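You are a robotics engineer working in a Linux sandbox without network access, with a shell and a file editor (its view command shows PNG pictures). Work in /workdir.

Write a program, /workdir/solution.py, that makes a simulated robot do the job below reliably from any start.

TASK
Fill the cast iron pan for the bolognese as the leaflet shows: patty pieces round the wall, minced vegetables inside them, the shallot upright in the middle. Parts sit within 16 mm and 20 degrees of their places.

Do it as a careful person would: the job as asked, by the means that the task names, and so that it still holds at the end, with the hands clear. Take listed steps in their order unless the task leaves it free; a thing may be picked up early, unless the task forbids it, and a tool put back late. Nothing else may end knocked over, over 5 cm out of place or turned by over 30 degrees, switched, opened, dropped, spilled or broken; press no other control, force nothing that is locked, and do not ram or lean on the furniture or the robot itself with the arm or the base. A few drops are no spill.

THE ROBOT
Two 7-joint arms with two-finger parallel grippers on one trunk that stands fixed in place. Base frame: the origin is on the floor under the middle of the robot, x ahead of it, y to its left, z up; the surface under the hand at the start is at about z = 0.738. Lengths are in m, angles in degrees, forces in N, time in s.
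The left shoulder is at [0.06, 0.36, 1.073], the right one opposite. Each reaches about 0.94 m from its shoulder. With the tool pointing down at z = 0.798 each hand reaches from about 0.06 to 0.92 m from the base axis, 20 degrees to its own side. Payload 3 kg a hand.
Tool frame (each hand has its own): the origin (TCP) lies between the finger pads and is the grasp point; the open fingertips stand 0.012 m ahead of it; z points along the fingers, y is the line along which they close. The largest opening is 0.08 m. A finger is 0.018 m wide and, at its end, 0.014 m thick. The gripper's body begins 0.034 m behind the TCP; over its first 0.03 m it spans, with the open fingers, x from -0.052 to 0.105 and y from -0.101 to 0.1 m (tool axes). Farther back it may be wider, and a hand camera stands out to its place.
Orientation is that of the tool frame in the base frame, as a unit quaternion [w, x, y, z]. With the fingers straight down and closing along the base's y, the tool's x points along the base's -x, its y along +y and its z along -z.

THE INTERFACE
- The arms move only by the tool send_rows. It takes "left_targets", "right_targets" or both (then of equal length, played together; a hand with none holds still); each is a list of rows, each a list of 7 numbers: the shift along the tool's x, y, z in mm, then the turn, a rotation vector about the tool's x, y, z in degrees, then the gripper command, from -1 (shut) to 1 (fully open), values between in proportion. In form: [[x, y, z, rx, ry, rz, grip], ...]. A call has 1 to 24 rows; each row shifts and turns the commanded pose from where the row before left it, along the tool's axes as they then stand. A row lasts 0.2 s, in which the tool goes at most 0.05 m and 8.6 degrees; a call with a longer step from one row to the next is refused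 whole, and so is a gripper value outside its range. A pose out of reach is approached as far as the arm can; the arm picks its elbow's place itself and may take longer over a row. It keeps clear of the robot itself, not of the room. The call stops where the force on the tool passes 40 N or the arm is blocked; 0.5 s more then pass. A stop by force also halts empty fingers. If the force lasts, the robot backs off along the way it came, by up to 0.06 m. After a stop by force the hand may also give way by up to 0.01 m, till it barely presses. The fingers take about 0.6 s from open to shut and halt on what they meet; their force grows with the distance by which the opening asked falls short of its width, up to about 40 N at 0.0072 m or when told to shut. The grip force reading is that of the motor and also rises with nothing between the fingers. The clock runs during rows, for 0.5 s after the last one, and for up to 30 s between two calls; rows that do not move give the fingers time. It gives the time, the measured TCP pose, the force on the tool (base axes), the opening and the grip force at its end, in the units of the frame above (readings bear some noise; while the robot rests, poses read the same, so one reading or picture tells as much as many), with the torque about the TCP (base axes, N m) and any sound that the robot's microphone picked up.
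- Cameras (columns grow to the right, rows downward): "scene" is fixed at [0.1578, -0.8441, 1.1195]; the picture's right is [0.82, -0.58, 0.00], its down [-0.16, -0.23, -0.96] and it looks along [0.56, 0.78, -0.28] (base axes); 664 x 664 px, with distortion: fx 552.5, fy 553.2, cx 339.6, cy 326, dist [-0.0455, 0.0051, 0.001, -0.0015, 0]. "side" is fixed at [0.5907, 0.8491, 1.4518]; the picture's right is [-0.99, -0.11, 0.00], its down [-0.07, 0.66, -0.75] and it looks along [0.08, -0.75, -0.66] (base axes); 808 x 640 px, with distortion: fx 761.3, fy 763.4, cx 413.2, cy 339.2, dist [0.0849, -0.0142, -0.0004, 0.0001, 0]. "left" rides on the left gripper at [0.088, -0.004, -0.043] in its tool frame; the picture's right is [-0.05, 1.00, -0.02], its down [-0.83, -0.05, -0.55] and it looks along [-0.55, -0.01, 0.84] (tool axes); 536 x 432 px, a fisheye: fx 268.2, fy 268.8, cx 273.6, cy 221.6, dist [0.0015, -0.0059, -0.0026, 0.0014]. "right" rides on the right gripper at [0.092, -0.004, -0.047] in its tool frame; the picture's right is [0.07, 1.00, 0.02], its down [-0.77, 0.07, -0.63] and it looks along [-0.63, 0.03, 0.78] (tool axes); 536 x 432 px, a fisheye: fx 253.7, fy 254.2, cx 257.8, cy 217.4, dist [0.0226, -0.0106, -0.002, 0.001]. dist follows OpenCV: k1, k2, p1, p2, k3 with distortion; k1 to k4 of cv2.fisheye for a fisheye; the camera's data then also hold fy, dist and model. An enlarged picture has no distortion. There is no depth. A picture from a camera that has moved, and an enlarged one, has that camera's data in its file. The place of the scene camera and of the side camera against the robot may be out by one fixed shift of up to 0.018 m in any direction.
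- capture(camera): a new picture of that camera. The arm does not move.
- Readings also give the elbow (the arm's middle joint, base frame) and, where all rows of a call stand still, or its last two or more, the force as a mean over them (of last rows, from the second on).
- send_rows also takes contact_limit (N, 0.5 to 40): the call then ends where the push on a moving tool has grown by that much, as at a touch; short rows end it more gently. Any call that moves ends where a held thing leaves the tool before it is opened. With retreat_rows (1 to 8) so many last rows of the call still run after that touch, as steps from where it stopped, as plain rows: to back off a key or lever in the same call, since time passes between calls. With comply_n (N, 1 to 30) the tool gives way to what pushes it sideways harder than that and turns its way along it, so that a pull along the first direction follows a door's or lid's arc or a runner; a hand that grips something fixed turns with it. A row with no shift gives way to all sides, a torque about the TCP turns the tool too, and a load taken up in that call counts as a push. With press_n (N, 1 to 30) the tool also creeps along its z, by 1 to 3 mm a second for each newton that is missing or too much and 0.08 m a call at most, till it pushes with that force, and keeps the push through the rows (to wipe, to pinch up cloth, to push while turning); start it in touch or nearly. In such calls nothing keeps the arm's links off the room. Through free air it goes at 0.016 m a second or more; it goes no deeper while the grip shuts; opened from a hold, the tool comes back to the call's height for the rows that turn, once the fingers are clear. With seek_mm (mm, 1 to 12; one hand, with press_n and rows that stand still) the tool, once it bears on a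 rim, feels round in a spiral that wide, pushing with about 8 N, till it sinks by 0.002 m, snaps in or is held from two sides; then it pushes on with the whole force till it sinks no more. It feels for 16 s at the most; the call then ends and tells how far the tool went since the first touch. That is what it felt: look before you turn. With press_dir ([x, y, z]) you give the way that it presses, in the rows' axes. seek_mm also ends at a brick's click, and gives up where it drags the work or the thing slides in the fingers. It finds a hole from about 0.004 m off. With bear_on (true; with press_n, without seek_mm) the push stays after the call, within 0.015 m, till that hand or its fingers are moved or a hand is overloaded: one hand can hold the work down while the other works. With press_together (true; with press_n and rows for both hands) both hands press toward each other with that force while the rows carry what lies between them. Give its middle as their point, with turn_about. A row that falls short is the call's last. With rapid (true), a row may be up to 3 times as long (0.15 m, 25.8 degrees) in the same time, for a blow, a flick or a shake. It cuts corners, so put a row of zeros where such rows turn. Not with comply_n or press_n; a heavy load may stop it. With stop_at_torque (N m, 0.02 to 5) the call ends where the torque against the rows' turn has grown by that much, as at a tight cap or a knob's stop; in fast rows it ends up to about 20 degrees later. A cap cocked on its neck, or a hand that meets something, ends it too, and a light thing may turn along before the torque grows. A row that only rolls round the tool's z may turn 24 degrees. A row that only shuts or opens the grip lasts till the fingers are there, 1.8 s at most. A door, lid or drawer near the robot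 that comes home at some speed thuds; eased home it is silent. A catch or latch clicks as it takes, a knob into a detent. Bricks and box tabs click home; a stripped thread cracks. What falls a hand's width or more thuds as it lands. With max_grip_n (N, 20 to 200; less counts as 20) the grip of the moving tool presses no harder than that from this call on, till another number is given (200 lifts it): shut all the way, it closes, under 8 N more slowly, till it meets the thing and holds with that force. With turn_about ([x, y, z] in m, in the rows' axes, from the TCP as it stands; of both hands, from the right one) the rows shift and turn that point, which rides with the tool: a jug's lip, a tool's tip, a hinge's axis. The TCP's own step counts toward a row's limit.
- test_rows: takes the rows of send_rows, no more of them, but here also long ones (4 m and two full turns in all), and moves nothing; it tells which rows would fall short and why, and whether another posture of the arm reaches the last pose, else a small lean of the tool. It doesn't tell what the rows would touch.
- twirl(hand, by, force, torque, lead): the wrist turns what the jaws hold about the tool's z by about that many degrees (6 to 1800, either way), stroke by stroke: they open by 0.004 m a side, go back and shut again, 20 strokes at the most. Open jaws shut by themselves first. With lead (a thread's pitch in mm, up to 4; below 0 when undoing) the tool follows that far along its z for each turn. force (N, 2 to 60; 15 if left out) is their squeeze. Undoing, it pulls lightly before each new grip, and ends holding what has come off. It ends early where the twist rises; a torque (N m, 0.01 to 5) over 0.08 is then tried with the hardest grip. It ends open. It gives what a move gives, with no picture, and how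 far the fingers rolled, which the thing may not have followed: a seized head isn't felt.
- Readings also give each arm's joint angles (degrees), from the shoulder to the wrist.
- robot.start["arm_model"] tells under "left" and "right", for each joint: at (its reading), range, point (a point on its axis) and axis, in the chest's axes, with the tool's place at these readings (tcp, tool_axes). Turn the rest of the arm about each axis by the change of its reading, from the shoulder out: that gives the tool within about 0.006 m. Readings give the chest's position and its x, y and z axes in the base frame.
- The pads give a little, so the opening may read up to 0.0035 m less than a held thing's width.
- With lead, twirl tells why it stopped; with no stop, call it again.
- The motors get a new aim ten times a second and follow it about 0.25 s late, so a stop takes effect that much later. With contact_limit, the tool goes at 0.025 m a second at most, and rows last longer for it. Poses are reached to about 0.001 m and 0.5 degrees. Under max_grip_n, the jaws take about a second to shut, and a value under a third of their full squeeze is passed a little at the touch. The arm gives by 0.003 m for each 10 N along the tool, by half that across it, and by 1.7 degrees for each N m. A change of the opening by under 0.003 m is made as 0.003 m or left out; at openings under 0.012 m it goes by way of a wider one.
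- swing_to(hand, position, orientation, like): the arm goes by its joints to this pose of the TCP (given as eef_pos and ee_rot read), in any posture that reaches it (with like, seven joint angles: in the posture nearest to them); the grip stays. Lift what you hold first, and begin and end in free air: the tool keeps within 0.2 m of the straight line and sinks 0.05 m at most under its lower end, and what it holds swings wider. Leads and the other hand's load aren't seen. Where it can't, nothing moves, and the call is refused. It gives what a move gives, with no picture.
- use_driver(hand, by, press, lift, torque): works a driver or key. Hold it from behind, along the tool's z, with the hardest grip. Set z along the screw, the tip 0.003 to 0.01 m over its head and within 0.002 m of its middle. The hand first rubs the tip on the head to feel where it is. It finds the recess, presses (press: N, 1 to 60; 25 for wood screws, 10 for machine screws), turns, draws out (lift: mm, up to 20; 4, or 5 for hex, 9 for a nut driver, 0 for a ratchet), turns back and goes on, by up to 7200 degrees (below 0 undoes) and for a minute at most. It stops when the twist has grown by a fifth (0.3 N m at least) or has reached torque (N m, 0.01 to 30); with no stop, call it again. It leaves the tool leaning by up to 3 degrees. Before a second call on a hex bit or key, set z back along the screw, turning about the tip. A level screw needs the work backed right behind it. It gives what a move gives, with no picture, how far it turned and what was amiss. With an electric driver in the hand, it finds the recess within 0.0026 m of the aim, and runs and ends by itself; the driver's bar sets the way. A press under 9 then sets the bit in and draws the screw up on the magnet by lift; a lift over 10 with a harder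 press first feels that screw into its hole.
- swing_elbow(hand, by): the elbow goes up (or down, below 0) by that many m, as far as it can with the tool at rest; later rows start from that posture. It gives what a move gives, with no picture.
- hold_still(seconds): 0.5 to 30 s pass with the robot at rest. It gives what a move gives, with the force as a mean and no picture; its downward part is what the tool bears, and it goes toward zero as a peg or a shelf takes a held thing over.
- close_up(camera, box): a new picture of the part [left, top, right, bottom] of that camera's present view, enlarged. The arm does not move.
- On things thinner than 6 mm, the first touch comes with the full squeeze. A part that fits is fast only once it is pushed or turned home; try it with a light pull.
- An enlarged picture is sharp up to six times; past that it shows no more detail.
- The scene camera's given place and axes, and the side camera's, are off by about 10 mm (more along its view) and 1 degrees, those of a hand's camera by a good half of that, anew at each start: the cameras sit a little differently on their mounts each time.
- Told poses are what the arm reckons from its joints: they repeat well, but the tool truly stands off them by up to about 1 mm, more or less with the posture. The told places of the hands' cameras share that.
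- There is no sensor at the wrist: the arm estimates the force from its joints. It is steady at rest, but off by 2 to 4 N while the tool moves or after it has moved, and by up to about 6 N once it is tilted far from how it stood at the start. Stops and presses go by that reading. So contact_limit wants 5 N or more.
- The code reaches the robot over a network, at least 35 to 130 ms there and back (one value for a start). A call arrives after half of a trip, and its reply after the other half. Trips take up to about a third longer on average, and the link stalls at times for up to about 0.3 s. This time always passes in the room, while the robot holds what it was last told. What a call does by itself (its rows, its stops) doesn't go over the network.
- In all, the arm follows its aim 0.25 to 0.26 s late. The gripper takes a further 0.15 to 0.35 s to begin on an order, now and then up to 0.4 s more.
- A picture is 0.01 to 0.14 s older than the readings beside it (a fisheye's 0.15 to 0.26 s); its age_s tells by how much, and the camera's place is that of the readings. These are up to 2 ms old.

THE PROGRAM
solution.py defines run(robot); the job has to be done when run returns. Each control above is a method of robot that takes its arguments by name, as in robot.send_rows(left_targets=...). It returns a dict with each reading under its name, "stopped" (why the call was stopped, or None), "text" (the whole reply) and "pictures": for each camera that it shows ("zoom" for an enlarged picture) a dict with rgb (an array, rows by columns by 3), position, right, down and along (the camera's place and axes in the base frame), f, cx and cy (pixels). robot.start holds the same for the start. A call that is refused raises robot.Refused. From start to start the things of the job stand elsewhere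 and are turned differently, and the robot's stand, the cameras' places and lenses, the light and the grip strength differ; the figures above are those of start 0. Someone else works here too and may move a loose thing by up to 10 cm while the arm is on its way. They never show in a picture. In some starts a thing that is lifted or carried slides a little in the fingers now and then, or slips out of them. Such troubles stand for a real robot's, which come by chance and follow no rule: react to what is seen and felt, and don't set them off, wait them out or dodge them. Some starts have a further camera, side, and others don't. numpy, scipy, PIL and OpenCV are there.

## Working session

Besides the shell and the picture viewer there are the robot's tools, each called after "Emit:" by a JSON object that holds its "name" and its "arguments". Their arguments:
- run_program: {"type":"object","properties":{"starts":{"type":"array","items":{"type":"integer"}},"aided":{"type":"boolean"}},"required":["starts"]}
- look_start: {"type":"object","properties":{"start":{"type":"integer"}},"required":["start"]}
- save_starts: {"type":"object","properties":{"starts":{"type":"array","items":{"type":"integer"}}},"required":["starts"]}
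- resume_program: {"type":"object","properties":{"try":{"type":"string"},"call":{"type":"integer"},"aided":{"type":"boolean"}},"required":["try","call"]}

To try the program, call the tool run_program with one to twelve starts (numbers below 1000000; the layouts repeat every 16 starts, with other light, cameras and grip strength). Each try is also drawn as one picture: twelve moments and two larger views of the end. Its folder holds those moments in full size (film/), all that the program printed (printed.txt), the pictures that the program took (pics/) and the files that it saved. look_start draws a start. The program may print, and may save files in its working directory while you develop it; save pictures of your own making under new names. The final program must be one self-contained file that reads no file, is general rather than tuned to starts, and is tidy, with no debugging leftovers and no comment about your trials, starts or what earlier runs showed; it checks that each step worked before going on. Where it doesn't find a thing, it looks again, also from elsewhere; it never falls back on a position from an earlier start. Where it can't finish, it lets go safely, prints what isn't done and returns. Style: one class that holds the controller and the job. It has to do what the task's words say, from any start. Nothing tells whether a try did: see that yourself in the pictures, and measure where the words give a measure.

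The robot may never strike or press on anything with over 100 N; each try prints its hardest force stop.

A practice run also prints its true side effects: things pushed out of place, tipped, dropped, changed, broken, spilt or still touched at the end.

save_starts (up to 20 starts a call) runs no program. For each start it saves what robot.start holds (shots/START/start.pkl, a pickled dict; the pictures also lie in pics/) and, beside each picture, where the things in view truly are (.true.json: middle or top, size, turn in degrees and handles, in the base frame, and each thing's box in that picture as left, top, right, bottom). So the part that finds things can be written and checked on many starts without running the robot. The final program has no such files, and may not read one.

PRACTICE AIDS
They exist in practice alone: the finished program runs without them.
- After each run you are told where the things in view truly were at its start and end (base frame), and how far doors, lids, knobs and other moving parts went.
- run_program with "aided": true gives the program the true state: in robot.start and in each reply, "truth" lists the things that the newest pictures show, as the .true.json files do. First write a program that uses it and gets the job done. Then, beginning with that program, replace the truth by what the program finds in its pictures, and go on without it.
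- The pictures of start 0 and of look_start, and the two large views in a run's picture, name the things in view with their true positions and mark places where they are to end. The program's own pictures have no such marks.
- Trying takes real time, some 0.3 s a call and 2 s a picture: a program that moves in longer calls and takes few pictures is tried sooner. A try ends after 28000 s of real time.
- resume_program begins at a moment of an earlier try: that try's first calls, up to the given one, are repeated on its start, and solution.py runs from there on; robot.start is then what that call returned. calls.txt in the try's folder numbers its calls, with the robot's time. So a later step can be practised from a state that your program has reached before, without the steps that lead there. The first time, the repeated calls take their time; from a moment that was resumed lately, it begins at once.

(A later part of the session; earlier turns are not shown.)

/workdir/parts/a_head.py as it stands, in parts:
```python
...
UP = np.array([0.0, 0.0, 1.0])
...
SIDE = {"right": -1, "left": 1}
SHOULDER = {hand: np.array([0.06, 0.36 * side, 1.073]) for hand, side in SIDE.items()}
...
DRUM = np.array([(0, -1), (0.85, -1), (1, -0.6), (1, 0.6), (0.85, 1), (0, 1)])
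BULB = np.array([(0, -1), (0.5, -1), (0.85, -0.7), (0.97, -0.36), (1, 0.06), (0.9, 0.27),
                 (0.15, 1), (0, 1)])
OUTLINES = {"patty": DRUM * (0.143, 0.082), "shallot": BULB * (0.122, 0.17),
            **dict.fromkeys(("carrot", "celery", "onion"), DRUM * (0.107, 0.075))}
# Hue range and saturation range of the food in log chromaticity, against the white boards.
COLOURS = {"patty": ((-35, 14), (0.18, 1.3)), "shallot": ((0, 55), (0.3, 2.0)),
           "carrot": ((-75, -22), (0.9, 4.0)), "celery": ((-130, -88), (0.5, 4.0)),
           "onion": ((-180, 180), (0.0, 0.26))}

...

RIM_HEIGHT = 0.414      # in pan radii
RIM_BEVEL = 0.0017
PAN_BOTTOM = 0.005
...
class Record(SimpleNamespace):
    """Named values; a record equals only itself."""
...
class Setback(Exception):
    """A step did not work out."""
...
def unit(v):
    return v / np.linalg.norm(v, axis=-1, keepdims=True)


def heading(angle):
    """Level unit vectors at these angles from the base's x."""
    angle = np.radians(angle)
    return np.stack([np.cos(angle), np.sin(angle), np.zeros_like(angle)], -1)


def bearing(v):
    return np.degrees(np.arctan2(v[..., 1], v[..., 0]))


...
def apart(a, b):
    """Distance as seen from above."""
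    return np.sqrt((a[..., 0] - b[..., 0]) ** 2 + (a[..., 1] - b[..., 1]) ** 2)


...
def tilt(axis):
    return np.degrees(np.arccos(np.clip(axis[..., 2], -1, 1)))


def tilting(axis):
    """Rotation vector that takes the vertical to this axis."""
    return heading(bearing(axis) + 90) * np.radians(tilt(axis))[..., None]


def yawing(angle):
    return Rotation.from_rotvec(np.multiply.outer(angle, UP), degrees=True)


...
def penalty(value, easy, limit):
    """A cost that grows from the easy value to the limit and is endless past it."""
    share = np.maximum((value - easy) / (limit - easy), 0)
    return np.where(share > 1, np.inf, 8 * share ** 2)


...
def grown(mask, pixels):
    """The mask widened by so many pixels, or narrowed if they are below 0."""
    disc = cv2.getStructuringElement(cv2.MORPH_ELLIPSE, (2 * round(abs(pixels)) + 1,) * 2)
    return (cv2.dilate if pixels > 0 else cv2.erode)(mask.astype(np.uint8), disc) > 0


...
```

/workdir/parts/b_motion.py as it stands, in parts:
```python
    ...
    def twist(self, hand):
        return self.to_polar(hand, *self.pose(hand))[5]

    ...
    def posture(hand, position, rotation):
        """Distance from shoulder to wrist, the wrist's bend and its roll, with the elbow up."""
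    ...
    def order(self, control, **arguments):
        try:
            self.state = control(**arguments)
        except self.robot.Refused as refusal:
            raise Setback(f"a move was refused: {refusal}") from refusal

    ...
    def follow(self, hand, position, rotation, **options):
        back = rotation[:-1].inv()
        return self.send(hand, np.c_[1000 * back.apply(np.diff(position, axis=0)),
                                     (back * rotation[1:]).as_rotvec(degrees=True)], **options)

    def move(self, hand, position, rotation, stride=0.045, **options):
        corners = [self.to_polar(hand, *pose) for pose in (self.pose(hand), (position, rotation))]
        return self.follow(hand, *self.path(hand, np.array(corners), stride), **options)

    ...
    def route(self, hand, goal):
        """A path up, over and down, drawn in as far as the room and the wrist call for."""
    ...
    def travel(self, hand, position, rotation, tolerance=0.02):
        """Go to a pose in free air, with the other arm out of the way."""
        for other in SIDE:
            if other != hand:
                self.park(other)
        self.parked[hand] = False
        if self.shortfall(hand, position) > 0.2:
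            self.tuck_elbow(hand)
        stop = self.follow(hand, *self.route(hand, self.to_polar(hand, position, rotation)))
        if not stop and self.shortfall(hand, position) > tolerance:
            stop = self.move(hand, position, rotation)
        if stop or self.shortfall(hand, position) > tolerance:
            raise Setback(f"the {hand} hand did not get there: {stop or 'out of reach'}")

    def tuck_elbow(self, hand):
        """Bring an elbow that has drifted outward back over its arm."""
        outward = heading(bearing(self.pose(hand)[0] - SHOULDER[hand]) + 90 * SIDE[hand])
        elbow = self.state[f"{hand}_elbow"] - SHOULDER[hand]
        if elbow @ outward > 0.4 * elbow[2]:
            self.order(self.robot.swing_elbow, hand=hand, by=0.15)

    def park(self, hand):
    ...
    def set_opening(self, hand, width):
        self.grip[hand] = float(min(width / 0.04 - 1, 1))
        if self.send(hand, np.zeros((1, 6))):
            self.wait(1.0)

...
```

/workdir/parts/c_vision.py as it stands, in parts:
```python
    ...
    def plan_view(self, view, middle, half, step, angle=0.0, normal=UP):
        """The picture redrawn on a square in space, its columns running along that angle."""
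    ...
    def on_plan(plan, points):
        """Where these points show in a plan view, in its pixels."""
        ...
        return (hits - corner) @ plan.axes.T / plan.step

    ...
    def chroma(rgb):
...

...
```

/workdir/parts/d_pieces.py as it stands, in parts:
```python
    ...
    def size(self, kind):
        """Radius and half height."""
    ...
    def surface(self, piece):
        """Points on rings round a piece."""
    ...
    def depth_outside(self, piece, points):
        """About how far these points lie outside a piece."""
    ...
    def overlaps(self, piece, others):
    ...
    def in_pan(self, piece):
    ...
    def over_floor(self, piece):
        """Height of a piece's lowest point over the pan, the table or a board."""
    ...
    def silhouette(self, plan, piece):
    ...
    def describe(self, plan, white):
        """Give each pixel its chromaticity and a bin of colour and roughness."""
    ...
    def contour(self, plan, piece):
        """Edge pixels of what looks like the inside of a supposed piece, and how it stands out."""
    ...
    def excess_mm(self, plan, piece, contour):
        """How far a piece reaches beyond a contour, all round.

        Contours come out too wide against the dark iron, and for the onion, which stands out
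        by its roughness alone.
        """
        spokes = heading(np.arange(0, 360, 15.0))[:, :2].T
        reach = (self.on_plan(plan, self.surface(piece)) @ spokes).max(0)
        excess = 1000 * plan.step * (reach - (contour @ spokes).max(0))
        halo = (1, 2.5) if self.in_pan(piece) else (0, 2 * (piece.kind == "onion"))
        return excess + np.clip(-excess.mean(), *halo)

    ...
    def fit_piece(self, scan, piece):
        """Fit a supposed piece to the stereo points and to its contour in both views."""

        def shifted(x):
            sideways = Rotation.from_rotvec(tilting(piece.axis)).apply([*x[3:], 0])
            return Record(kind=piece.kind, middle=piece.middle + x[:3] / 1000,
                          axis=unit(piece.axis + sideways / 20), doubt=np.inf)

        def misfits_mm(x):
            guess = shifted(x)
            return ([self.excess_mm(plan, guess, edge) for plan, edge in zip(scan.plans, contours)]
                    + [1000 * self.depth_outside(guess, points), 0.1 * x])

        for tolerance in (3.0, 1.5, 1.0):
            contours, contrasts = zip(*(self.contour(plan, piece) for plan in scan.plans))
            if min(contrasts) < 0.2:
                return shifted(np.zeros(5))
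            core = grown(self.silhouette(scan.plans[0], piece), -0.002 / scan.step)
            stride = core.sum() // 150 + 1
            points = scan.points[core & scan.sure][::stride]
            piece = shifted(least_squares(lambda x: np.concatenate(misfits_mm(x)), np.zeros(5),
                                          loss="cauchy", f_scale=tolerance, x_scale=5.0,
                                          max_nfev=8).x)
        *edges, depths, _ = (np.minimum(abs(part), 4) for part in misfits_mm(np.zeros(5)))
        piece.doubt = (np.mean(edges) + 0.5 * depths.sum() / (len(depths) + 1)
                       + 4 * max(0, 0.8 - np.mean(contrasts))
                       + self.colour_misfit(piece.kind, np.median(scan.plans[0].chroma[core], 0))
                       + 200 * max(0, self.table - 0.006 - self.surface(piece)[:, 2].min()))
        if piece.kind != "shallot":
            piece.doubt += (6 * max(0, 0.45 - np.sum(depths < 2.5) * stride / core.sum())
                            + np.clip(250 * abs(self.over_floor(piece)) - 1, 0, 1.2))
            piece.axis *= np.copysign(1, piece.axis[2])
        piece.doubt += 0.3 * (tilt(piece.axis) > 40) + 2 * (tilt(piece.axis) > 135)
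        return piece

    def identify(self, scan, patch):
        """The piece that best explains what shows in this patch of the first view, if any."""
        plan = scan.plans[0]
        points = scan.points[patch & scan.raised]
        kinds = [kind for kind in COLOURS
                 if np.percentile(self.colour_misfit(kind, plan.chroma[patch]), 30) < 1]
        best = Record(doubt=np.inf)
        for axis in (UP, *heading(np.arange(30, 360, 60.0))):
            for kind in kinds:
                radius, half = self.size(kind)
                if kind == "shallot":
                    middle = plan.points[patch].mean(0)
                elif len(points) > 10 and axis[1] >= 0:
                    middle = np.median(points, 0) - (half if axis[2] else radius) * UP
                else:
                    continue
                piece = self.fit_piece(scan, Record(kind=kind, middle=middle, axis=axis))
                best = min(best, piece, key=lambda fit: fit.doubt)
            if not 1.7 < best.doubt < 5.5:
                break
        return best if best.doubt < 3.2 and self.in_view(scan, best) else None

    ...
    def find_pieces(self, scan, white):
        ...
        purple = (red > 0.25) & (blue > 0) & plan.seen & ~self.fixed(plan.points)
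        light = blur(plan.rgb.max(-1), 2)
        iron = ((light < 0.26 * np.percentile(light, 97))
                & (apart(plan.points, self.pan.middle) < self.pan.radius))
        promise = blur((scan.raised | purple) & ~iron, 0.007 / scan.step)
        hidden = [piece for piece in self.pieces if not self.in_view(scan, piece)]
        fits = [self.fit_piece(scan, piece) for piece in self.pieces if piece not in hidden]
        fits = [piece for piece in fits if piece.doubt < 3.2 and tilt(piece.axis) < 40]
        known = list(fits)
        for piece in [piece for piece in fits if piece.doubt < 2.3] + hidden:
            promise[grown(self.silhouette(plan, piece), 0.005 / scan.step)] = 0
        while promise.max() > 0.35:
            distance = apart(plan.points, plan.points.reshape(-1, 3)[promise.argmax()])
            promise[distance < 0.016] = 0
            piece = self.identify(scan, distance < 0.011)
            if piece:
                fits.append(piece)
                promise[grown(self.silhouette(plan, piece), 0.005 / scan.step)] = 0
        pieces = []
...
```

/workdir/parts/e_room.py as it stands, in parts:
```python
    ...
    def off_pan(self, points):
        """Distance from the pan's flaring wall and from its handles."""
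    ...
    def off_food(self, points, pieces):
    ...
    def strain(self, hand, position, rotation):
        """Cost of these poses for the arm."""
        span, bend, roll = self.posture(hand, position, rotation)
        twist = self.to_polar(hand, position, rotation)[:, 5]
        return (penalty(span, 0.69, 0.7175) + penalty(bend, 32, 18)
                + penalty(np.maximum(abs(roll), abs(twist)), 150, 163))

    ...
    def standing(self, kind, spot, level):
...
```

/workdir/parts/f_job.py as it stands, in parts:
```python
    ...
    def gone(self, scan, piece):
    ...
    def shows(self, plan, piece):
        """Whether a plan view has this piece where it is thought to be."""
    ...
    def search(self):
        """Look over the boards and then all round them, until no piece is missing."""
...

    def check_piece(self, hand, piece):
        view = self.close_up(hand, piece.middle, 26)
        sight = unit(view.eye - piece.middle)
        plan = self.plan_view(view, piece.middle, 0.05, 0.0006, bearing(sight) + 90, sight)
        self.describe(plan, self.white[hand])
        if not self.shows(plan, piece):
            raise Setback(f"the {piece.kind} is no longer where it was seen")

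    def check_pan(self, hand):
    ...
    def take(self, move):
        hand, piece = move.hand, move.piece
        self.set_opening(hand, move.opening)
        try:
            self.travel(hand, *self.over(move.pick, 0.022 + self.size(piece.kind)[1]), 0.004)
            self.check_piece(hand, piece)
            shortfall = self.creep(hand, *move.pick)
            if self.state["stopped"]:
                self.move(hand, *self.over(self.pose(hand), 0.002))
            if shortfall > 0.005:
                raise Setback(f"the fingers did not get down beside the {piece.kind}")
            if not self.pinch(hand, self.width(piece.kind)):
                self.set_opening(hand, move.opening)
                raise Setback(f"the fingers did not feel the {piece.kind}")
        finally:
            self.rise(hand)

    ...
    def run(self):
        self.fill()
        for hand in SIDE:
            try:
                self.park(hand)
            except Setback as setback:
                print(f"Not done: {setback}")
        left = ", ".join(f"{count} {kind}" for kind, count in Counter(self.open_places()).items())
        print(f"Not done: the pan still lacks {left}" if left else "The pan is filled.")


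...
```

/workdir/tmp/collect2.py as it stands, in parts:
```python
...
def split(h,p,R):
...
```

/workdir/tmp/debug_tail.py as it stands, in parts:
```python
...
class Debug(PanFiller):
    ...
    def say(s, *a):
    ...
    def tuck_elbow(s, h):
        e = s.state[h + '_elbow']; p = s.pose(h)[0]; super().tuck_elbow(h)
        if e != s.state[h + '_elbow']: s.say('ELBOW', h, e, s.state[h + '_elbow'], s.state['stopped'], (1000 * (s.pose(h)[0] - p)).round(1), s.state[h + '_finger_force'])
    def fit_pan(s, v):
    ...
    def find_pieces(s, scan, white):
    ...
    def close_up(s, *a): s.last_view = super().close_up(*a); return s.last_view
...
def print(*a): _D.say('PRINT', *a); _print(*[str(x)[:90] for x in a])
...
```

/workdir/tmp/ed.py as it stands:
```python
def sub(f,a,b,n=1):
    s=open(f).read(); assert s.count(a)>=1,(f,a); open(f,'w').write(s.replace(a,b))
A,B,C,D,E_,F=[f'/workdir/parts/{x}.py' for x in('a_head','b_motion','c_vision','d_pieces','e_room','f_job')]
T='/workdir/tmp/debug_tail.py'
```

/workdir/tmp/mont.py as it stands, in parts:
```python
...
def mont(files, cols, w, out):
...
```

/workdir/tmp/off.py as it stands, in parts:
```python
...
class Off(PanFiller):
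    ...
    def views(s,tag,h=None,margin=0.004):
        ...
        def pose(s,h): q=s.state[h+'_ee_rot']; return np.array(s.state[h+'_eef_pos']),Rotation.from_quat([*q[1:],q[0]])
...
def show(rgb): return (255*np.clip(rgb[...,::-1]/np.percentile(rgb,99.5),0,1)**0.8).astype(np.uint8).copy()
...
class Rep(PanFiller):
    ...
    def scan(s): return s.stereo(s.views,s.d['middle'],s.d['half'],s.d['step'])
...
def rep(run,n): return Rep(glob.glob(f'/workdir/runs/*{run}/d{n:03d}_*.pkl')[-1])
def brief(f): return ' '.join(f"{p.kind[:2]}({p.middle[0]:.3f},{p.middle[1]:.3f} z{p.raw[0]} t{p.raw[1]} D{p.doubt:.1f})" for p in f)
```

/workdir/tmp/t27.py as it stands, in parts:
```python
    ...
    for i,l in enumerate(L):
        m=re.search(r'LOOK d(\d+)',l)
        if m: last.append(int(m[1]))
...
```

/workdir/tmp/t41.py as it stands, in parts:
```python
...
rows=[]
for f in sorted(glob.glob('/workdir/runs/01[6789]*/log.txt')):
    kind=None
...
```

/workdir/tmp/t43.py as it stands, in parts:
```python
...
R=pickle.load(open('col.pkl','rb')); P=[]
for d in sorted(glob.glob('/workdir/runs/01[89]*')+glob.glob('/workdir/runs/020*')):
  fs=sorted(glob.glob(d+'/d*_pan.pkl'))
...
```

```bash
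cd /workdir/tmp; export OMP_NUM_THREADS=1 OPENBLAS_NUM_THREADS=1; python3 - <<'E'
from ed import *
sub(A,'''BULB = np.array([(0, -1), (0.5, -1), (0.85, -0.7), (0.97, -0.36), (1, 0.06), (0.9, 0.27),
                 (0.15, 1), (0, 1)])''','''BULB = np.array([(0, -1), (0.62, -1), (0.96, -0.62), (1, 0.13), (0.92, 0.29), (0.17, 1), (0, 1)])''')
sub(A,"BULB * (0.122, 0.17)","BULB * (0.1215, 0.17)")
sub(A,'''{"patty": ((-35, 14), (0.18, 1.3)), "shallot": ((0, 55), (0.3, 2.0)),
           "carrot": ((-75, -22), (0.9, 4.0)), "celery": ((-130, -88), (0.5, 4.0)),
           "onion": ((-180, 180), (0.0, 0.26))}''','''{"patty": ((-40, 17), (0.36, 1.25)), "shallot": ((10, 60), (0.3, 2.0)),
           "carrot": ((-78, -13), (1.0, 4.0)), "celery": ((-130, -88), (0.5, 4.0)),
           "onion": ((-180, 180), (0.0, 0.28))}''')
sub(D,'''        """Fit a supposed piece to the stereo points and to its contour in both views."""

        def shifted(x):
            sideways = Rotation.from_rotvec(tilting(piece.axis)).apply([*x[3:], 0])
''','''        """Fit a supposed piece to the stereo points and to its contour in both views.

        The shallot is too smooth to give many points, and it either stands straight or lies.
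        """
        bulb = piece.kind == "shallot"
        may_tilt = not bulb or tilt(piece.axis) > 0

        def shifted(x):
            sideways = Rotation.from_rotvec(tilting(piece.axis)).apply([*x[3:], 0]) * may_tilt
''')
sub(D,'''                       + 200 * max(0, self.table - 0.006 - self.surface(piece)[:, 2].min()))
        if piece.kind != "shallot":
            piece.doubt += (6 * max(0, 0.45 - np.sum(depths < 2.5) * stride / core.sum())
                            + np.clip(250 * abs(self.over_floor(piece)) - 1, 0, 1.2))
            piece.axis *= np.copysign(1, piece.axis[2])
        piece.doubt += 0.3 * (tilt(piece.axis) > 40) + 2 * (tilt(piece.axis) > 135)
''','''                       + 200 * max(0, self.table - 0.006 - self.surface(piece)[:, 2].min())
                       + np.clip(250 * abs(self.over_floor(piece)) - 1, 0, 1.2))
        if bulb:
            piece.doubt += 2 * (may_tilt and abs(tilt(piece.axis) - 90) > 42)
        else:
            piece.doubt += 6 * max(0, 0.45 - np.sum(depths < 2.5) * stride / core.sum())
            piece.axis *= np.copysign(1, piece.axis[2])
        piece.doubt += 0.3 * (tilt(piece.axis) > 40)
''')
sub(D,'''            if not 1.7 < best.doubt < 5.5:
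                break''','''            if best.doubt > 5.5 or best.doubt < (1.0 if best.kind == "shallot" else 1.7):
                break''')
sub(D,'''        known = list(fits)
        for piece in [piece for piece in fits if piece.doubt < 2.3] + hidden:
''','''        known = [piece for piece in fits if piece.kind != "shallot"
                 and (self.in_pan(piece) or piece.doubt < 1.6)]
        for piece in [piece for piece in known if piece.doubt < 2.3] + hidden:
''')
sub(D,'''        halo = (1, 2.5) if self.in_pan(piece) else (0, 2 * (piece.kind == "onion"))
''','''        halo = (0, 2 * (piece.kind == "onion"))
        if self.in_pan(piece):
            halo = (1, 1 if piece.kind == "shallot" else 2.5)
''')
E
cat > t46.py <<'E'
from off import *
import re
from multiprocessing import Pool
J=[]
for d in sorted(glob.glob('/workdir/runs/01[789]*')+glob.glob('/workdir/runs/020*')):
    L=[int(re.search(r'LOOK d(\d+)',l)[1]) for l in open(d+'/log.txt') if 'sh(' in l]
    J+=[(d[-3:],n) for n in L[:9]]
def job(a):
    o=rep(*a); sc=o.scan(); ps=o.find_pieces(sc,o.white[o.hand])
    return f"{a[1]}{'N' if sc.step<0.0007 else 'F'}"+''.join(f"{'p' if o.in_pan(p) else ''}:z{p.raw[0]:.0f}{' t%d'%p.raw[1] if p.raw[1] else ''} D{p.doubt:.1f}" for p in ps if p.kind=='shallot')
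with Pool(2) as P: R=P.map(job,J)
for r in sorted({j[0] for j in J}): print(r,' | '.join(x for j,x in zip(J,R) if j[0]==r))
E
time python3 t46.py
```

```text
Traceback (most recent call last):
  File "/workdir/tmp/t46.py", line 6, in <module>
    L=[int(re.search(r'LOOK d(\d+)',l)[1]) for l in open(d+'/log.txt') if 'sh(' in l]
                                                    ~~~~^^^^^^^^^^^^^^
FileNotFoundError: [Errno 2] No such file or directory: '/workdir/runs/017_start192/log.txt'

real	0m0.426s
user	0m0.357s
sys	0m0.056s
```

```bash
cd /workdir/tmp; export OMP_NUM_THREADS=1 OPENBLAS_NUM_THREADS=1; sed -i 's/01\[789\]/01[89]/' t46.py; time python3 t46.py
```

```text
208 6F | 9F:z10 D0.7 | 66N:z8 D0.9 | 70N:z9 D1.0 | 82N:z10 D1.0 | 85Fp:z4 D2.5 | 86Fp:z-0 D3.1
209 7F:z0 D1.2 | 8F:z-2 D1.1 | 78N:z-2 D0.8
210 8F:z8 D0.8 | 67F:z9 D1.0 | 76N:z8 D0.7 | 79Fp:z-1 D3.1 | 80Fp:z4 D2.6
211 8F:z2 D1.3 | 79N:z1 D0.9 | 82Fp:z3 D2.9
212 8F:z10 D0.9 | 9N | 11N | 13N | 79N:z10 D0.9 | 83N:z10 D0.7 | 86Fp:z0 D2.6 | 87Fp:z-3 t72 D2.9
214 8F:z9 D1.0 | 12F:z9 D1.1 | 17N | 19N | 21N | 23N | 84N:z8 D1.1 | 86N | 87F:z7 D1.2
216 8F:z12 D0.8 | 9F:z11 D1.3 | 54N:z10 D1.2 | 67N:z9 D0.9 | 78N:z10 D0.9 | 81Fp:z-6 t125 D2.9 | 82Np:z-0 D2.3 | 83Fp:z1 D3.0
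217 8F:z8 D1.1 | 69N | 72N:z7 D1.3 | 75F:z-2 D1.5 | 80N:z-1 D1.0 | 83Fp:z-6 t118 D2.9 | 84Fp:z-7 t113 D3.2
218 8F:z1 D1.0 | 9F:z1 D1.2 | 58N:z1 D0.6 | 80N:z1 D0.8 | 83Fp:z4 D2.9 | 84Fp:z4 D2.7
219 8F:z-0 D2.2 | 9F:z-1 D2.1 | 15F | 18F:z-1 D2.0 | 19F:z-2 D2.0 | 76N | 90N:z-0 D1.4 | 93Fp:z-6 t118 D3.1 | 94Np:z-2 t128 D1.5
220 9F:z10 D1.1 | 64N:z10 D0.7 | 76N:z9 D0.8 | 79Fp:z5 D2.8 | 80Fp:z4 D2.8
222 8F:z10 D1.2 | 71N:z9 D0.6 | 73N:z8 D0.5 | 74N:z9 D0.8 | 75N:z8 D0.5 | 80N:z8 D0.7 | 82N:z8 D0.6
224 6F:z-1 t107 D1.7 | 9F:z10 D1.0 | 70N:z10 D0.9 | 73F | 80N:z10 D0.7 | 83F | 84F
225 7F:z-2 D1.6 | 8F:z-2 D1.4
227 8F:z1 D1.0
229 9F:z-2 D1.8 | 74N:z-2 D1.1 | 77Fp:z-4 t84 D3.1 | 78F
230 8F:z10 D0.9 | 74F | 83N:z7 D0.8 | 86Fp:z4 D2.4 | 87Fp:z1 D2.8
231 9F:z12 D1.2 | 74N:z10 D0.8 | 77Fp:z-3 t127 D2.6 | 78Fp:z-5 t132 D2.4
232 8F:z10 D0.8 | 9F:z9 D1.1 | 54N:z9 D0.9 | 74N:z9 D0.8 | 77Fp:z-6 t115 D3.2 | 78Fp:z-2 D3.2
234 8F:z-1 D1.4 | 69N:z1 D1.0 | 73N:z-0 D1.2 | 76Fp:z1 D2.5 | 77Fp:z-6 t119 D2.9
237 8F:z8 D1.0 | 63N:z8 D0.6 | 75N:z9 D0.6 | 78Fp:z-6 t127 D2.7 | 79Fp:z1 D2.7
238 8F:z9 D1.2 | 69N:z8 D0.9 | 77N:z9 D1.1 | 80Fp:z-4 t126 D2.6 | 81Fp:z-6 t124 D2.0
239 6F:z10 D1.4 | 73N:z8 D0.9 | 76Fp:z2 D2.4 | 77Fp:z-3 t124 D2.7
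241 7F:z-2 D1.5 | 8F:z-1 D1.1
256 9F:z12 D1.4 | 66N:z9 D1.3 | 68N:z9 D1.4 | 70N:z10 D1.4 | 72N:z9 D1.2 | 74N:z7 D1.4 | 82N:z10 D1.1 | 85F | 86Fp:z-1 D3.1
257 7F:z-2 D1.3 | 8F:z-2 D1.3 | 74N:z-1 D0.8 | 77Fp:z-1 D3.1 | 78Fp:z-6 t127 D2.9
258 8F:z9 D1.0 | 73N:z9 D0.7 | 76Fp:z3 D2.7 | 77Fp:z-4 t130 D2.6
259 8F:z-1 D1.6 | 77N:z-2 D1.1 | 80Fp:z-6 t131 D2.8 | 81Fp:z0 t120 D2.4
260 8F:z8 D1.2 | 9F:z11 D0.4 | 19F:z9 D1.4 | 60F:z4 D1.9 | 63F:z11 D1.4 | 64F:z8 D1.3 | 85F:z7 D1.4 | 86F:z7 D0.8 | 102F:z10 D1.0
265 8F:z16 D1.8 | 57N:z8 D1.0 | 59N:z7 D1.0 | 61N:z8 D0.9 | 63N:z9 D0.9 | 65N:z9 D0.9 | 67N:z10 D1.6 | 69N:z10 D1.5 | 77N:z8 D0.9
267 8F:z-2 t50 D2.5 | 9F:z-2 D2.2 | 74N:z1 D1.7 | 77Fp:z-5 t121 D3.1 | 78F
268 9F:z8 D0.8 | 62N:z10 D0.6 | 78N:z9 D1.2 | 81Fp:z6 D2.0 | 82Fp:z2 D2.7
270 8F:z11 D1.0 | 73N:z10 D0.5 | 76F | 77F
272 9F:z10 D0.9 | 70N:z9 D1.2 | 72N:z9 D0.7 | 74N:z9 D1.1 | 76N:z9 D0.7 | 79F:z-0 D1.6
273 7F:z-2 D1.6 | 8F:z-3 D1.2 | 82N:z-1 D0.9 | 85Fp:z3 D2.5 | 86Fp:z2 D2.6
275 8F:z0 D1.6 | 83N:z-5 D1.6 | 86Fp:z-4 t89 D1.9 | 87Np:z-5 t84 D1.9 | 90Fp:z-4 t79 D2.0 | 91Np:z-7 t90 D2.1 | 92Np:z-7 t82 D2.4 | 93Np:z-6 t70 D2.8 | 94Np:z-5 t82 D2.1
real	2m33.038s
user	4m48.534s
sys	0m7.363s
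```

```bash
cd /workdir/tmp; export OMP_NUM_THREADS=1 OPENBLAS_NUM_THREADS=1; cat > t47.py <<'E'
from off import *
ims=[]
for a in sys.argv[1:]:
    run,n=a.split(':'); o=rep(run,int(n)); sc=o.scan(); ps=o.find_pieces(sc,o.white[o.hand])
    p=[p for p in ps if p.kind=='shallot' and (run=='275' or not o.in_pan(p))]; p=p[0] if p else o.fit_piece(sc,o.standing('shallot',o.pan.middle,PAN_BOTTOM))
    core=grown(o.silhouette(sc.plans[0],p),-0.002/sc.step); dp=abs(1000*o.depth_outside(p,sc.points[core&sc.sure]))
    s=f'{a} D{p.doubt:.1f} fl{1000*o.over_floor(p):.1f} pts {len(dp)/core.sum():.2f} {np.minimum(dp,4).mean():.1f} col {np.median(sc.plans[0].chroma[core],0)}'
    for pl in sc.plans:
        c,con=o.contour(pl,p); k=pl.step/0.0003; im=cv2.resize(show(pl.rgb),None,fx=k,fy=k); q=o.on_plan(pl,o.surface(p)); s+=f' con{con:.2f} ex{abs(o.excess_mm(pl,p,c)).mean():.1f}'
        cv2.polylines(im,[cv2.convexHull((k*(q+.5)).astype(np.int32))],True,(255,255,0),1); cv2.polylines(im,[(k*(c+.5)).astype(np.int32)],True,(0,255,0),1)
        ims.append(cv2.getRectSubPix(im,(240,240),tuple((k*q.mean(0)).tolist())))
    print(s)
mont(ims,8,180,'a.png')
E
python3 t47.py 219:94 216:82 231:77 238:81 270:76 259:81 267:77 224:83 275:91 275:93 275:83 224:6
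```

```text
219:94 D1.5 fl-4.0 pts 0.17 1.1 col [0.56 0.26] con0.96 ex1.0 con0.97 ex0.9
216:82 D2.2 fl-4.6 pts 0.44 2.0 col [0.29 0.23] con0.94 ex0.5 con0.93 ex1.2
231:77 D3.1 fl-6.1 pts 0.60 1.4 col [0.66 0.46] con0.85 ex1.7 con0.87 ex2.1
238:81 D3.3 fl-7.4 pts 0.44 1.6 col [0.69 0.38] con0.93 ex1.6 con0.92 ex1.6
270:76 D4.1 fl-9.4 pts 0.78 1.8 col [0.58 0.25] con0.77 ex2.3 con0.84 ex1.9
259:81 D2.9 fl-4.5 pts 0.29 1.7 col [0.44 0.15] con0.78 ex2.4 con0.85 ex1.6
267:77 D3.5 fl-6.9 pts 0.67 2.0 col [0.49 0.36] con0.82 ex1.8 con0.76 ex1.4
224:83 D2.8 fl-4.4 pts 0.68 2.3 col [0.63 0.27] con0.82 ex2.3 con0.79 ex1.7
275:91 D2.1 fl-4.9 pts 0.41 1.6 col [0.31 0.42] con0.88 ex0.9 con0.95 ex1.1
275:93 D2.8 fl-7.1 pts 0.51 1.5 col [0.37 0.32] con0.94 ex0.7 con0.93 ex1.1
275:83 D1.6 fl0.0 pts 0.22 2.4 col [0.67 0.48] con0.99 ex0.7 con0.99 ex0.4
224:6 D1.7 fl-3.7 pts 0.07 2.2 col [0.64 0.19] con0.98 ex1.1 con1.00 ex0.6
```

View /workdir/tmp/a.png

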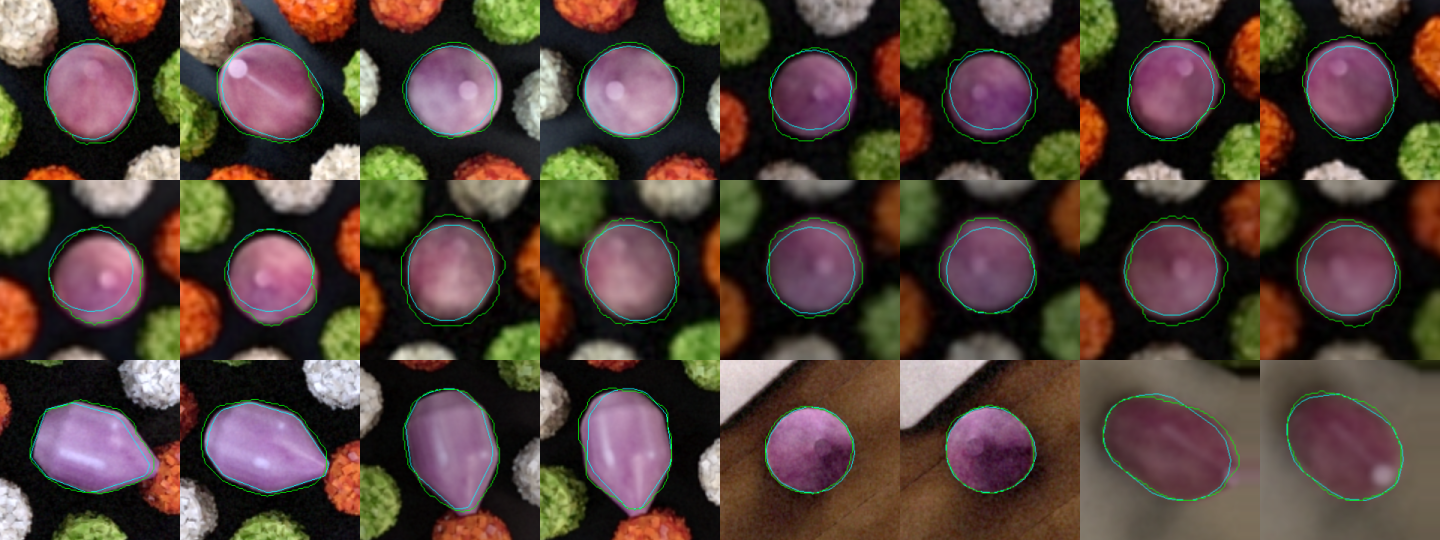

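```bash
cd /workdir/tmp; export OMP_NUM_THREADS=1 OPENBLAS_NUM_THREADS=1; python3 - <<'E'
from ed import *
sub(D,'''        halo = (0, 2 * (piece.kind == "onion"))
        if self.in_pan(piece):
            halo = (1, 1 if piece.kind == "shallot" else 2.5)
''','''        halo = (1, 3) if self.in_pan(piece) else (0, 2 * (piece.kind == "onion"))
''')
sub(D,"The shallot is too smooth to give many points, and it either stands straight or lies.","The shallot is too smooth to give true points; it either stands straight or lies.")
sub(D,'''                    + [1000 * self.depth_outside(guess, points), 0.1 * x])''','''                    + [1000 * self.depth_outside(guess, points),
                       np.append(0.1 * x, 2000 * self.over_floor(guess) if bulb else 0)])''')
sub(D,"points = scan.points[core & scan.sure][::stride]","points = scan.points[core & scan.sure & (not bulb)][::stride]")
sub(D,"abs(tilt(piece.axis) - 90) > 42)","abs(tilt(piece.axis) - 80) > 30)")
E
python3 t46.py | awk '{printf "%s%s", $0, (NR%2?"  ##  ":"\n")}' | sed 's/ | /|/g; s/ D/,/g; s/:z/ /g'
```

```text
208 6F|9F 10,0.4|66N 10,0.3|70N 9,0.3|82N 9,0.3|85Fp 5,0.4|86Fp 5,0.4  ##  209 7F 1,0.5|8F 0,0.4|78N -1,0.2
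210 8F 10,0.4|67F 9,0.4|76N 8,0.3|79Fp 5,0.5|80Fp 5,0.6  ##  211 8F 6,0.6|79N 0,0.4|82Fp 5,0.5
212 8F 10,0.3|9N 8 t56,2.5|11N 8 t56,2.5|13N 8 t56,2.5|79N 10,0.2|83N 10,0.3|86Fp 5,0.4|87Fp 5,0.7  ##  214 8F 10,0.4|12F 10,0.5|17N 9 t54,2.7|19N|21N 8 t58,2.8|23N|84N 8,0.3|86N|87F 7,0.5
216 8F 10,0.4|9F 10,0.4|54N 10,0.3|67N 10,0.3|78N 10,0.2|81Fp 9,0.6|82Np 5,0.5|83Fp 5,0.5  ##  217 8F 5,0.6|69N|72N 9,0.4|75F 0,0.7|80N 0,0.4|83Fp 0,0.7|84Fp 5,0.7
218 8F 2,0.3|9F 4,0.4|58N 0,0.3|80N 0,0.3|83Fp 5,0.4|84Fp 5,0.6  ##  219 8F 6,1.0|9F 6,0.7|15F|18F 0,0.8|19F 3,0.7|76N|90N 0,0.4|93Fp 5,0.5|94Np 5,0.4
220 9F 10,0.4|64N 10,0.3|76N 9,0.3|79Fp 5,0.5|80Fp 5,0.6  ##  222 8F 10,0.4|71N 8,0.3|73N 8,0.3|74N 8,0.3|75N 8,0.3|80N 8,0.3|82N 8,0.3
224 6F|9F 10,0.3|70N 10,0.4|73Fp -2 t106,2.4|80N 10,0.3|83Fp 5,0.8|84Fp 5,0.8  ##  225 7F 2,0.7|8F 2,0.5
227 8F 0,0.5  ##  229 9F 3,0.7|74N -0,0.3|77Fp 5,0.7|78Fp 5,0.6
230 8F 10,0.4|74F|83N 7,0.4|86Fp 5,0.6|87Fp 5,0.4  ##  231 9F 10,0.5|74N 10,0.3|77Fp 5,0.3|78Fp 5,0.5
232 8F 10,0.4|9F 10,0.3|54N 10,0.3|74N 8,0.3|77Fp 5,0.4|78Fp 5,0.5  ##  234 8F 0,0.5|69N 0,0.3|73N 0,0.4|76Fp 5,0.5|77Fp 5,0.6
237 8F 10,0.5|63N 9,0.2|75N 9,0.3|78Fp 5,0.4|79Fp 5,0.6  ##  238 8F 10,0.5|69N 9,0.2|77N 10,0.3|80Fp 5,0.9|81Fp 5,0.4
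239 6F 10,0.4|73N 9,0.3|76Fp 5,0.5|77Fp 5,0.7  ##  241 7F 5,0.8|8F 0,0.4
256 9F 10,0.4|66N 10,0.5|68N 10,0.4|70N 10,0.3|72N 10,0.4|74N 10,0.3|82N 10,0.3|85Fp 5,0.7|86Fp 8,0.4  ##  257 7F 0,0.6|8F 0,0.5|74N -0,0.3|77Fp 5,0.5|78Fp 5,0.5
258 8F 10,0.4|73N 8,0.2|76Fp 5,0.4|77Fp 5,0.5  ##  259 8F 0,0.5|77N -0,0.4|80Fp 8,0.5|81Fp 5,0.6
260 8F 10,0.4|9F 10,0.4|19F 10,0.4|60F 10,0.4|63F 10,0.4|64F 10,0.4|85F 10,0.4|86F 10,0.3|102F 10,0.3  ##  265 8F 10,0.4|57N 10,0.4|59N 10,0.4|61N 9,0.4|63N 9,0.4|65N 9,0.4|67N 10,0.8|69N 10,0.8|77N 10,0.4
267 8F 4,1.2|9F 7,0.8|74N 2,0.6|77Fp 5,0.7|78Fp 1,0.6  ##  268 9F 10,0.4|62N 10,0.2|78N 10,0.3|81Fp 5,0.5|82Fp 5,0.7
270 8F 10,0.4|73N 10,0.2|76Fp 5,0.5|77Fp 5,0.6  ##  272 9F 10,0.4|70N 10,0.2|72N 10,0.2|74N 10,0.3|76N 10,0.3|79F 0,0.9
273 7F 0,0.8|8F 0,0.5|82N -0,0.3|85Fp 5,0.7|86Fp 5,0.6  ##  275 8F 0,0.4|83N -0,0.4|86Fp -1 t83,0.9|87Np -1 t85,0.9|90Fp 3 t55,0.9|91Np -1 t84,0.8|92Np 2 t63,0.9|93Np 2 t60,0.8|94Np 2 t66,0.7
```

```bash
cd /workdir/tmp; export OMP_NUM_THREADS=1 OPENBLAS_NUM_THREADS=1; python3 - <<'E'
from ed import *
sub(D,'''            guess = shifted(x)
''','''            guess = shifted(x)
            rest = [2000 * self.over_floor(guess),
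                    0.2 * (tilt(guess.axis) - BULB_LYING) * may_tilt] if bulb else []
''')
sub(D,'''                    + [1000 * self.depth_outside(guess, points),
                       np.append(0.1 * x, 2000 * self.over_floor(guess) if bulb else 0)])''','''                    + [1000 * self.depth_outside(guess, points), np.append(0.1 * x, rest)])''')
sub(D,"piece.doubt += 2 * (may_tilt and abs(tilt(piece.axis) - 80) > 30)","piece.doubt += 0.8 + 2 * (may_tilt and abs(tilt(piece.axis) - BULB_LYING) > 30)")
sub(D,'''            if best.doubt > 5.5 or best.doubt < (1.0 if best.kind == "shallot" else 1.7):''','''            if not 1.7 < best.doubt < 5.5:''')
sub(A,"RIM_HEIGHT =","BULB_LYING = 80         # tilt of the shallot on its side\nRIM_HEIGHT =")
E
cat > t48.py <<'E'
# first search of every run against the places where the pieces were later taken
from off import *
import re,json
from multiprocessing import Pool
LAY={}
for d in sorted(glob.glob('/workdir/runs/01[89]*')+glob.glob('/workdir/runs/02*')):
    try: t=open(d+'/log.txt').read()
    except OSError: continue
    T=[(k,np.array(p.split(),float)) for k,p in re.findall(r'TAKE \w+ (\w+) \[([^\]]*)\]',t)]
    if len(T)==17 and 'is filled' in t: LAY.setdefault(int(d[-3:])%16,[]).extend(T)
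def job(d):
    L=[]
    for l in open(d+'/log.txt'):
        m=re.search(r'LOOK d(\d+) (.)',l)
        if m and m[2]=='N': break
        if m: L.append(int(m[1]))
    known=[]; out=''; T=LAY.get(int(d[-3:])%16,[]); margin=9; t0=time.time()
    for n in L:
        o=rep(d[-3:],n); o.pieces=known; sc=o.scan(); F=[]; fp=o.fit_piece
        o.fit_piece=lambda s,p:(F.append(fp(s,p)),F[-1])[1]
        f=o.find_pieces(sc,o.white[o.hand]); known=f+[p for p in known if not o.overlaps(p,f) and not o.gone(sc,p)]
        for p in f:
            ks={k for k,x in T if apart(x,p.middle)<0.012}
            if T and p.kind not in ks: out+=f' {n}:{brief([p])}!={ks}'
            r=[q for q in F if q.kind!=p.kind and apart(q.middle,p.middle)<0.015 and q.doubt<p.doubt+0.5]
            if r: out+=f' {n}:{p.kind[:2]}{p.doubt:.1f}~{r[0].kind[:2]}{r[0].doubt:.1f}'
    return f'{d[-3:]}{"" if T else "?"} n{len(known)}'+out
with Pool(2) as P: print(*P.map(job,sorted(glob.glob('/workdir/runs/01[89]*')+glob.glob('/workdir/runs/020*'))),sep=' | ')
E
time python3 t48.py;  python3 t47.py 275:86 275:87 275:90 275:91 275:92 275:93 275:94 275:95 | cut -c1-20 | tr '\n' ' '; python3 t18.py 275:86 275:87 275:90 275:92 275:93 275:94 275:96 224:73
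```

```text
208? n17 | 209 n17 | 210 n17 | 211? n17 6:ca3.1~pa3.1 | 212? n17 | 214? n17 | 216 n17 | 217? n17 6:pa2.2~sh2.6 | 218 n17 | 219 n17 | 220? n17 | 222 n17 | 224? n17 | 225 n17 | 227? n17 | 229 n17 | 230? n17 | 231 n17 7:pa(0.736,0.435 z-2.7 t2 D1.9)!={'carrot'} 7:pa1.9~ca2.0 | 232 n17 | 234 n17 | 237? n17 | 238 n17 | 239 n17 | 241 n17 6:pa1.9~sh2.3 | 256? n17 | 257 n17 | 258 n17 | 259? n17 | 260? n16 | 265? n17 6:pa2.1~on2.5 | 267 n17 | 268? n17 | 270 n17 | 272? n17 | 273 n17 7:sh1.6~pa1.9 | 275? n17
275:86 D1.7 fl0.1 pt 275:87 D1.7 fl-0.1 p 275:90 D1.7 fl-0.0 p 275:91 D1.6 fl-0.1 p 275:92 D1.7 fl0.0 pt 275:93 D1.6 fl-0.1 p 275:94 D1.5 fl0.0 pt 275:95 D1.7 fl-0.1 p 275:86 F 17 sh(0.717,-0.152 z0.0 t80 D1.7)
275:87 N 8 sh(0.717,-0.153 z-1.0 t83 D1.7)
275:90 F 17 sh(0.741,-0.154 z2.7 t59 D1.7)
275:92 N 8 sh(0.741,-0.154 z2.2 t64 D1.7)
275:93 N 6 sh(0.741,-0.154 z2.4 t61 D1.6)
275:94 N 6 sh(0.741,-0.154 z2.0 t66 D1.5)
275:96 N 7 sh(0.741,-0.154 z1.4 t70 D1.7)
224:73 F 15 on(0.749,0.022 z5.9 t17 D1.8) pa(0.771,0.086 z4.1 t17 D3.1)
real	5m10.963s
user	9m18.945s
sys	0m8.726s
```

```bash
cd /workdir/tmp; export OMP_NUM_THREADS=1 OPENBLAS_NUM_THREADS=1; python3 - <<'E'
from ed import *
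sub(D,'''        may_tilt = not bulb or tilt(piece.axis) > 0

        def shifted(x):
            sideways = Rotation.from_rotvec(tilting(piece.axis)).apply([*x[3:], 0]) * may_tilt
            return Record(kind=piece.kind, middle=piece.middle + x[:3] / 1000,
                          axis=unit(piece.axis + sideways / 20), doubt=np.inf)
''','''
        def shifted(x):
            axis = (yawing(3 * x[3]).apply(piece.axis) if bulb else
                    Rotation.from_rotvec(tilting(piece.axis)).apply(unit(np.append(x[3:], 20))))
            return Record(kind=piece.kind, middle=piece.middle + x[:3] / 1000, axis=axis,
                          doubt=np.inf)
''')
sub(D,'''            rest = [2000 * self.over_floor(guess),
                    0.2 * (tilt(guess.axis) - BULB_LYING) * may_tilt] if bulb else []
''','''            afloat = 2000 * self.over_floor(guess) if bulb else 0
''')
sub(D,"np.append(0.1 * x, rest)","np.append(0.1 * x, afloat)")
sub(D,"piece.doubt += 0.8 + 2 * (may_tilt and abs(tilt(piece.axis) - BULB_LYING) > 30)","piece.doubt += 0.8")
sub(D,"The shallot is too smooth to give true points; it either stands straight or lies.","The shallot is too smooth to give true points; it keeps its tilt and rests on a floor.")
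sub(D,"for axis in (UP, *heading(np.arange(30, 360, 60.0))):","for axis in (UP, *unit(heading(np.arange(30, 360, 60.0)) + LYING_SLOPE * UP)):")
sub(D,"(half if axis[2] else radius)","(half if axis is UP else radius)")
sub(A,"BULB_LYING = 80         # tilt of the shallot on its side","LYING_SLOPE = 0.18      # of the shallot's axis when it lies on its side")
# posture
sub(B,'''    def tuck_elbow(self, hand):
        """Bring an elbow that has drifted outward back over its arm."""
        outward = heading(bearing(self.pose(hand)[0] - SHOULDER[hand]) + 90 * SIDE[hand])
        elbow = self.state[f"{hand}_elbow"] - SHOULDER[hand]
        if elbow @ outward > 0.4 * elbow[2]:
            self.order(self.robot.swing_elbow, hand=hand, by=0.15)
''','''    def mend_posture(self, hand):
        """Bring an elbow that has drifted aside back up, and unwind a twisted shoulder."""
        sideways = heading(bearing(self.pose(hand)[0] - SHOULDER[hand]) + 90)
        elbow = self.state[f"{hand}_elbow"] - SHOULDER[hand]
        if abs(elbow @ sideways) > 0.4 * elbow[2] + 0.01:
            self.order(self.robot.swing_elbow, hand=hand, by=0.15)
        if abs(self.state[f"{hand}_joint angles"][2]) > 95:
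            self.withdraw(hand, 0.5, 0, 1.05)
            roll = self.posture(hand, *self.pose(hand))[2]
            self.order(self.robot.swing_to, hand=hand, position=self.state[f"{hand}_eef_pos"],
                       orientation=self.state[f"{hand}_ee_rot"],
                       like=[0, 0, 0, 130, 0, 50, float(roll)])

    def withdraw(self, hand, radius, angle, height):
        """Go to a place in free air with the fingers down."""
        goal = (radius, angle * SIDE[hand], height, 0, 0, self.twist(hand))
        if self.follow(hand, *self.route(hand, goal)):
            raise Setback(f"the {hand} hand was stopped on its way back")
''')
sub(B,'''            self.tuck_elbow(hand)
            polar = (0.39, 23 * SIDE[hand], 1.0, 0, 0, self.twist(hand))
            if self.follow(hand, *self.route(hand, polar)):
                raise Setback(f"the {hand} hand was stopped on its way back")
''','''            self.mend_posture(hand)
            self.withdraw(hand, 0.39, 23, 1.0)
''')
sub(B,"self.tuck_elbow(hand)","self.mend_posture(hand)")
sub(B,'''            roll = self.posture(hand, *self.pose(hand))[2]
''','')
sub(B,'''orientation=self.state[f"{hand}_ee_rot"],
                       like=[0, 0, 0, 130, 0, 50, float(roll)])''','''orientation=self.state[f"{hand}_ee_rot"],
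                       like=[0, 0, 0, 130, 0, 50, self.state[f"{hand}_joint angles"][6]])''')
sub(T,"def tuck_elbow","def mend_posture"); sub(T,"super().tuck_elbow(h)","j = np.round(s.state[h + '_joint angles']); super().mend_posture(h)")
sub(T,"s.say('ELBOW', h, e, s.state[h + '_elbow'],","s.say('ELBOW', h, j, np.round(s.state[h + '_joint angles']),")
sub(E_,"penalty(span, 0.69, 0.7175) + penalty(bend, 32, 18)\n","penalty(span, 0.69, 0.7175) + penalty(span, 0.32, 0.24) + penalty(bend, 32, 18)\n")
# hover check
sub(F,'''    def check_piece(self, hand, piece):
        view = self.close_up(hand, piece.middle, 26)
        sight = unit(view.eye - piece.middle)
        plan = self.plan_view(view, piece.middle, 0.05, 0.0006, bearing(sight) + 90, sight)
        self.describe(plan, self.white[hand])
        if not self.shows(plan, piece):
            raise Setback(f"the {piece.kind} is no longer where it was seen")
''','''    def hidden(self, piece, eye):
        """Whether the pan or other food covers part of a piece from here."""
        line = np.linspace(piece.middle, eye, 30)
        others = [other for other in self.pieces if other is not piece]
        room = np.minimum(self.off_pan(line), self.off_food(line, others))
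        return (room < np.linspace(self.size(piece.kind)[0], 0.003, 30)).any()

    def check_piece(self, hand, piece):
        view = self.close_up(hand, piece.middle, 26)
        sight = unit(view.eye - piece.middle)
        plan = self.plan_view(view, piece.middle, 0.05, 0.0006, bearing(sight) + 90, sight)
        self.describe(plan, self.white[hand])
        if not self.shows(plan, piece) and not self.hidden(piece, view.eye):
            raise Setback(f"the {piece.kind} is no longer where it was seen")
''')
sub(F,'''                self.set_opening(hand, move.opening)
                raise Setback(f"the fingers did not feel''','''                self.set_opening(hand, move.opening)
                self.pieces.remove(piece)
                raise Setback(f"the fingers did not feel''')
E
cat > t49.py <<'E'
from off import *
from collections import Counter
C=Counter(); bad=[]
for f in sorted(glob.glob('/workdir/runs/01[89]*/d*_piece.pkl')+glob.glob('/workdir/runs/02*/d*_piece.pkl')):
    o=Rep(f); p=o.piece; o.pieces=[q for q in o.pieces if apart(q.middle,p.middle)>0.001]; sg=unit(o.view.eye-p.middle); plan=o.plan_view(o.view,p.middle,0.05,0.0006,bearing(sg)+90,sg); o.describe(plan,o.white[o.hand])
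    k=(bool(o.shows(plan,p)),bool(o.hidden(p,o.view.eye))); C[k]+=1
    if k==(False,False): bad.append(f[-18:-10]+p.kind[:2])
print(C,bad)
E
python3 t49.py; python3 t18.py 275:86 275:87 275:90 275:92 275:93 275:94 275:96; python3 t28.py 275:87 275:92
```

```text
Counter({(True, False): 584, (False, True): 38, (True, True): 16, (False, False): 9}) ['214/d010pa', '218/d015pa', '220/d043pa', '224/d011pa', '230/d026pa', '238/d010pa', '260/d058pa', '260/d080pa', '260/d101pa']
275:86 F 17 sh(0.717,-0.152 z-0.0 t80 D1.7)
275:87 N 8 sh(0.717,-0.152 z-0.4 t80 D1.7)
275:90 F 17 sh(0.740,-0.154 z-0.1 t80 D2.0)
275:92 N 8 sh(0.741,-0.154 z-0.1 t80 D1.8)
275:93 N 6 sh(0.741,-0.155 z-0.3 t80 D1.7)
275:94 N 6 sh(0.741,-0.155 z-0.2 t80 D1.6)
275:96 N 7 sh(0.741,-0.155 z-0.2 t80 D1.8)
275:87 17 5.4s none
275:92 17 5.1s none
```

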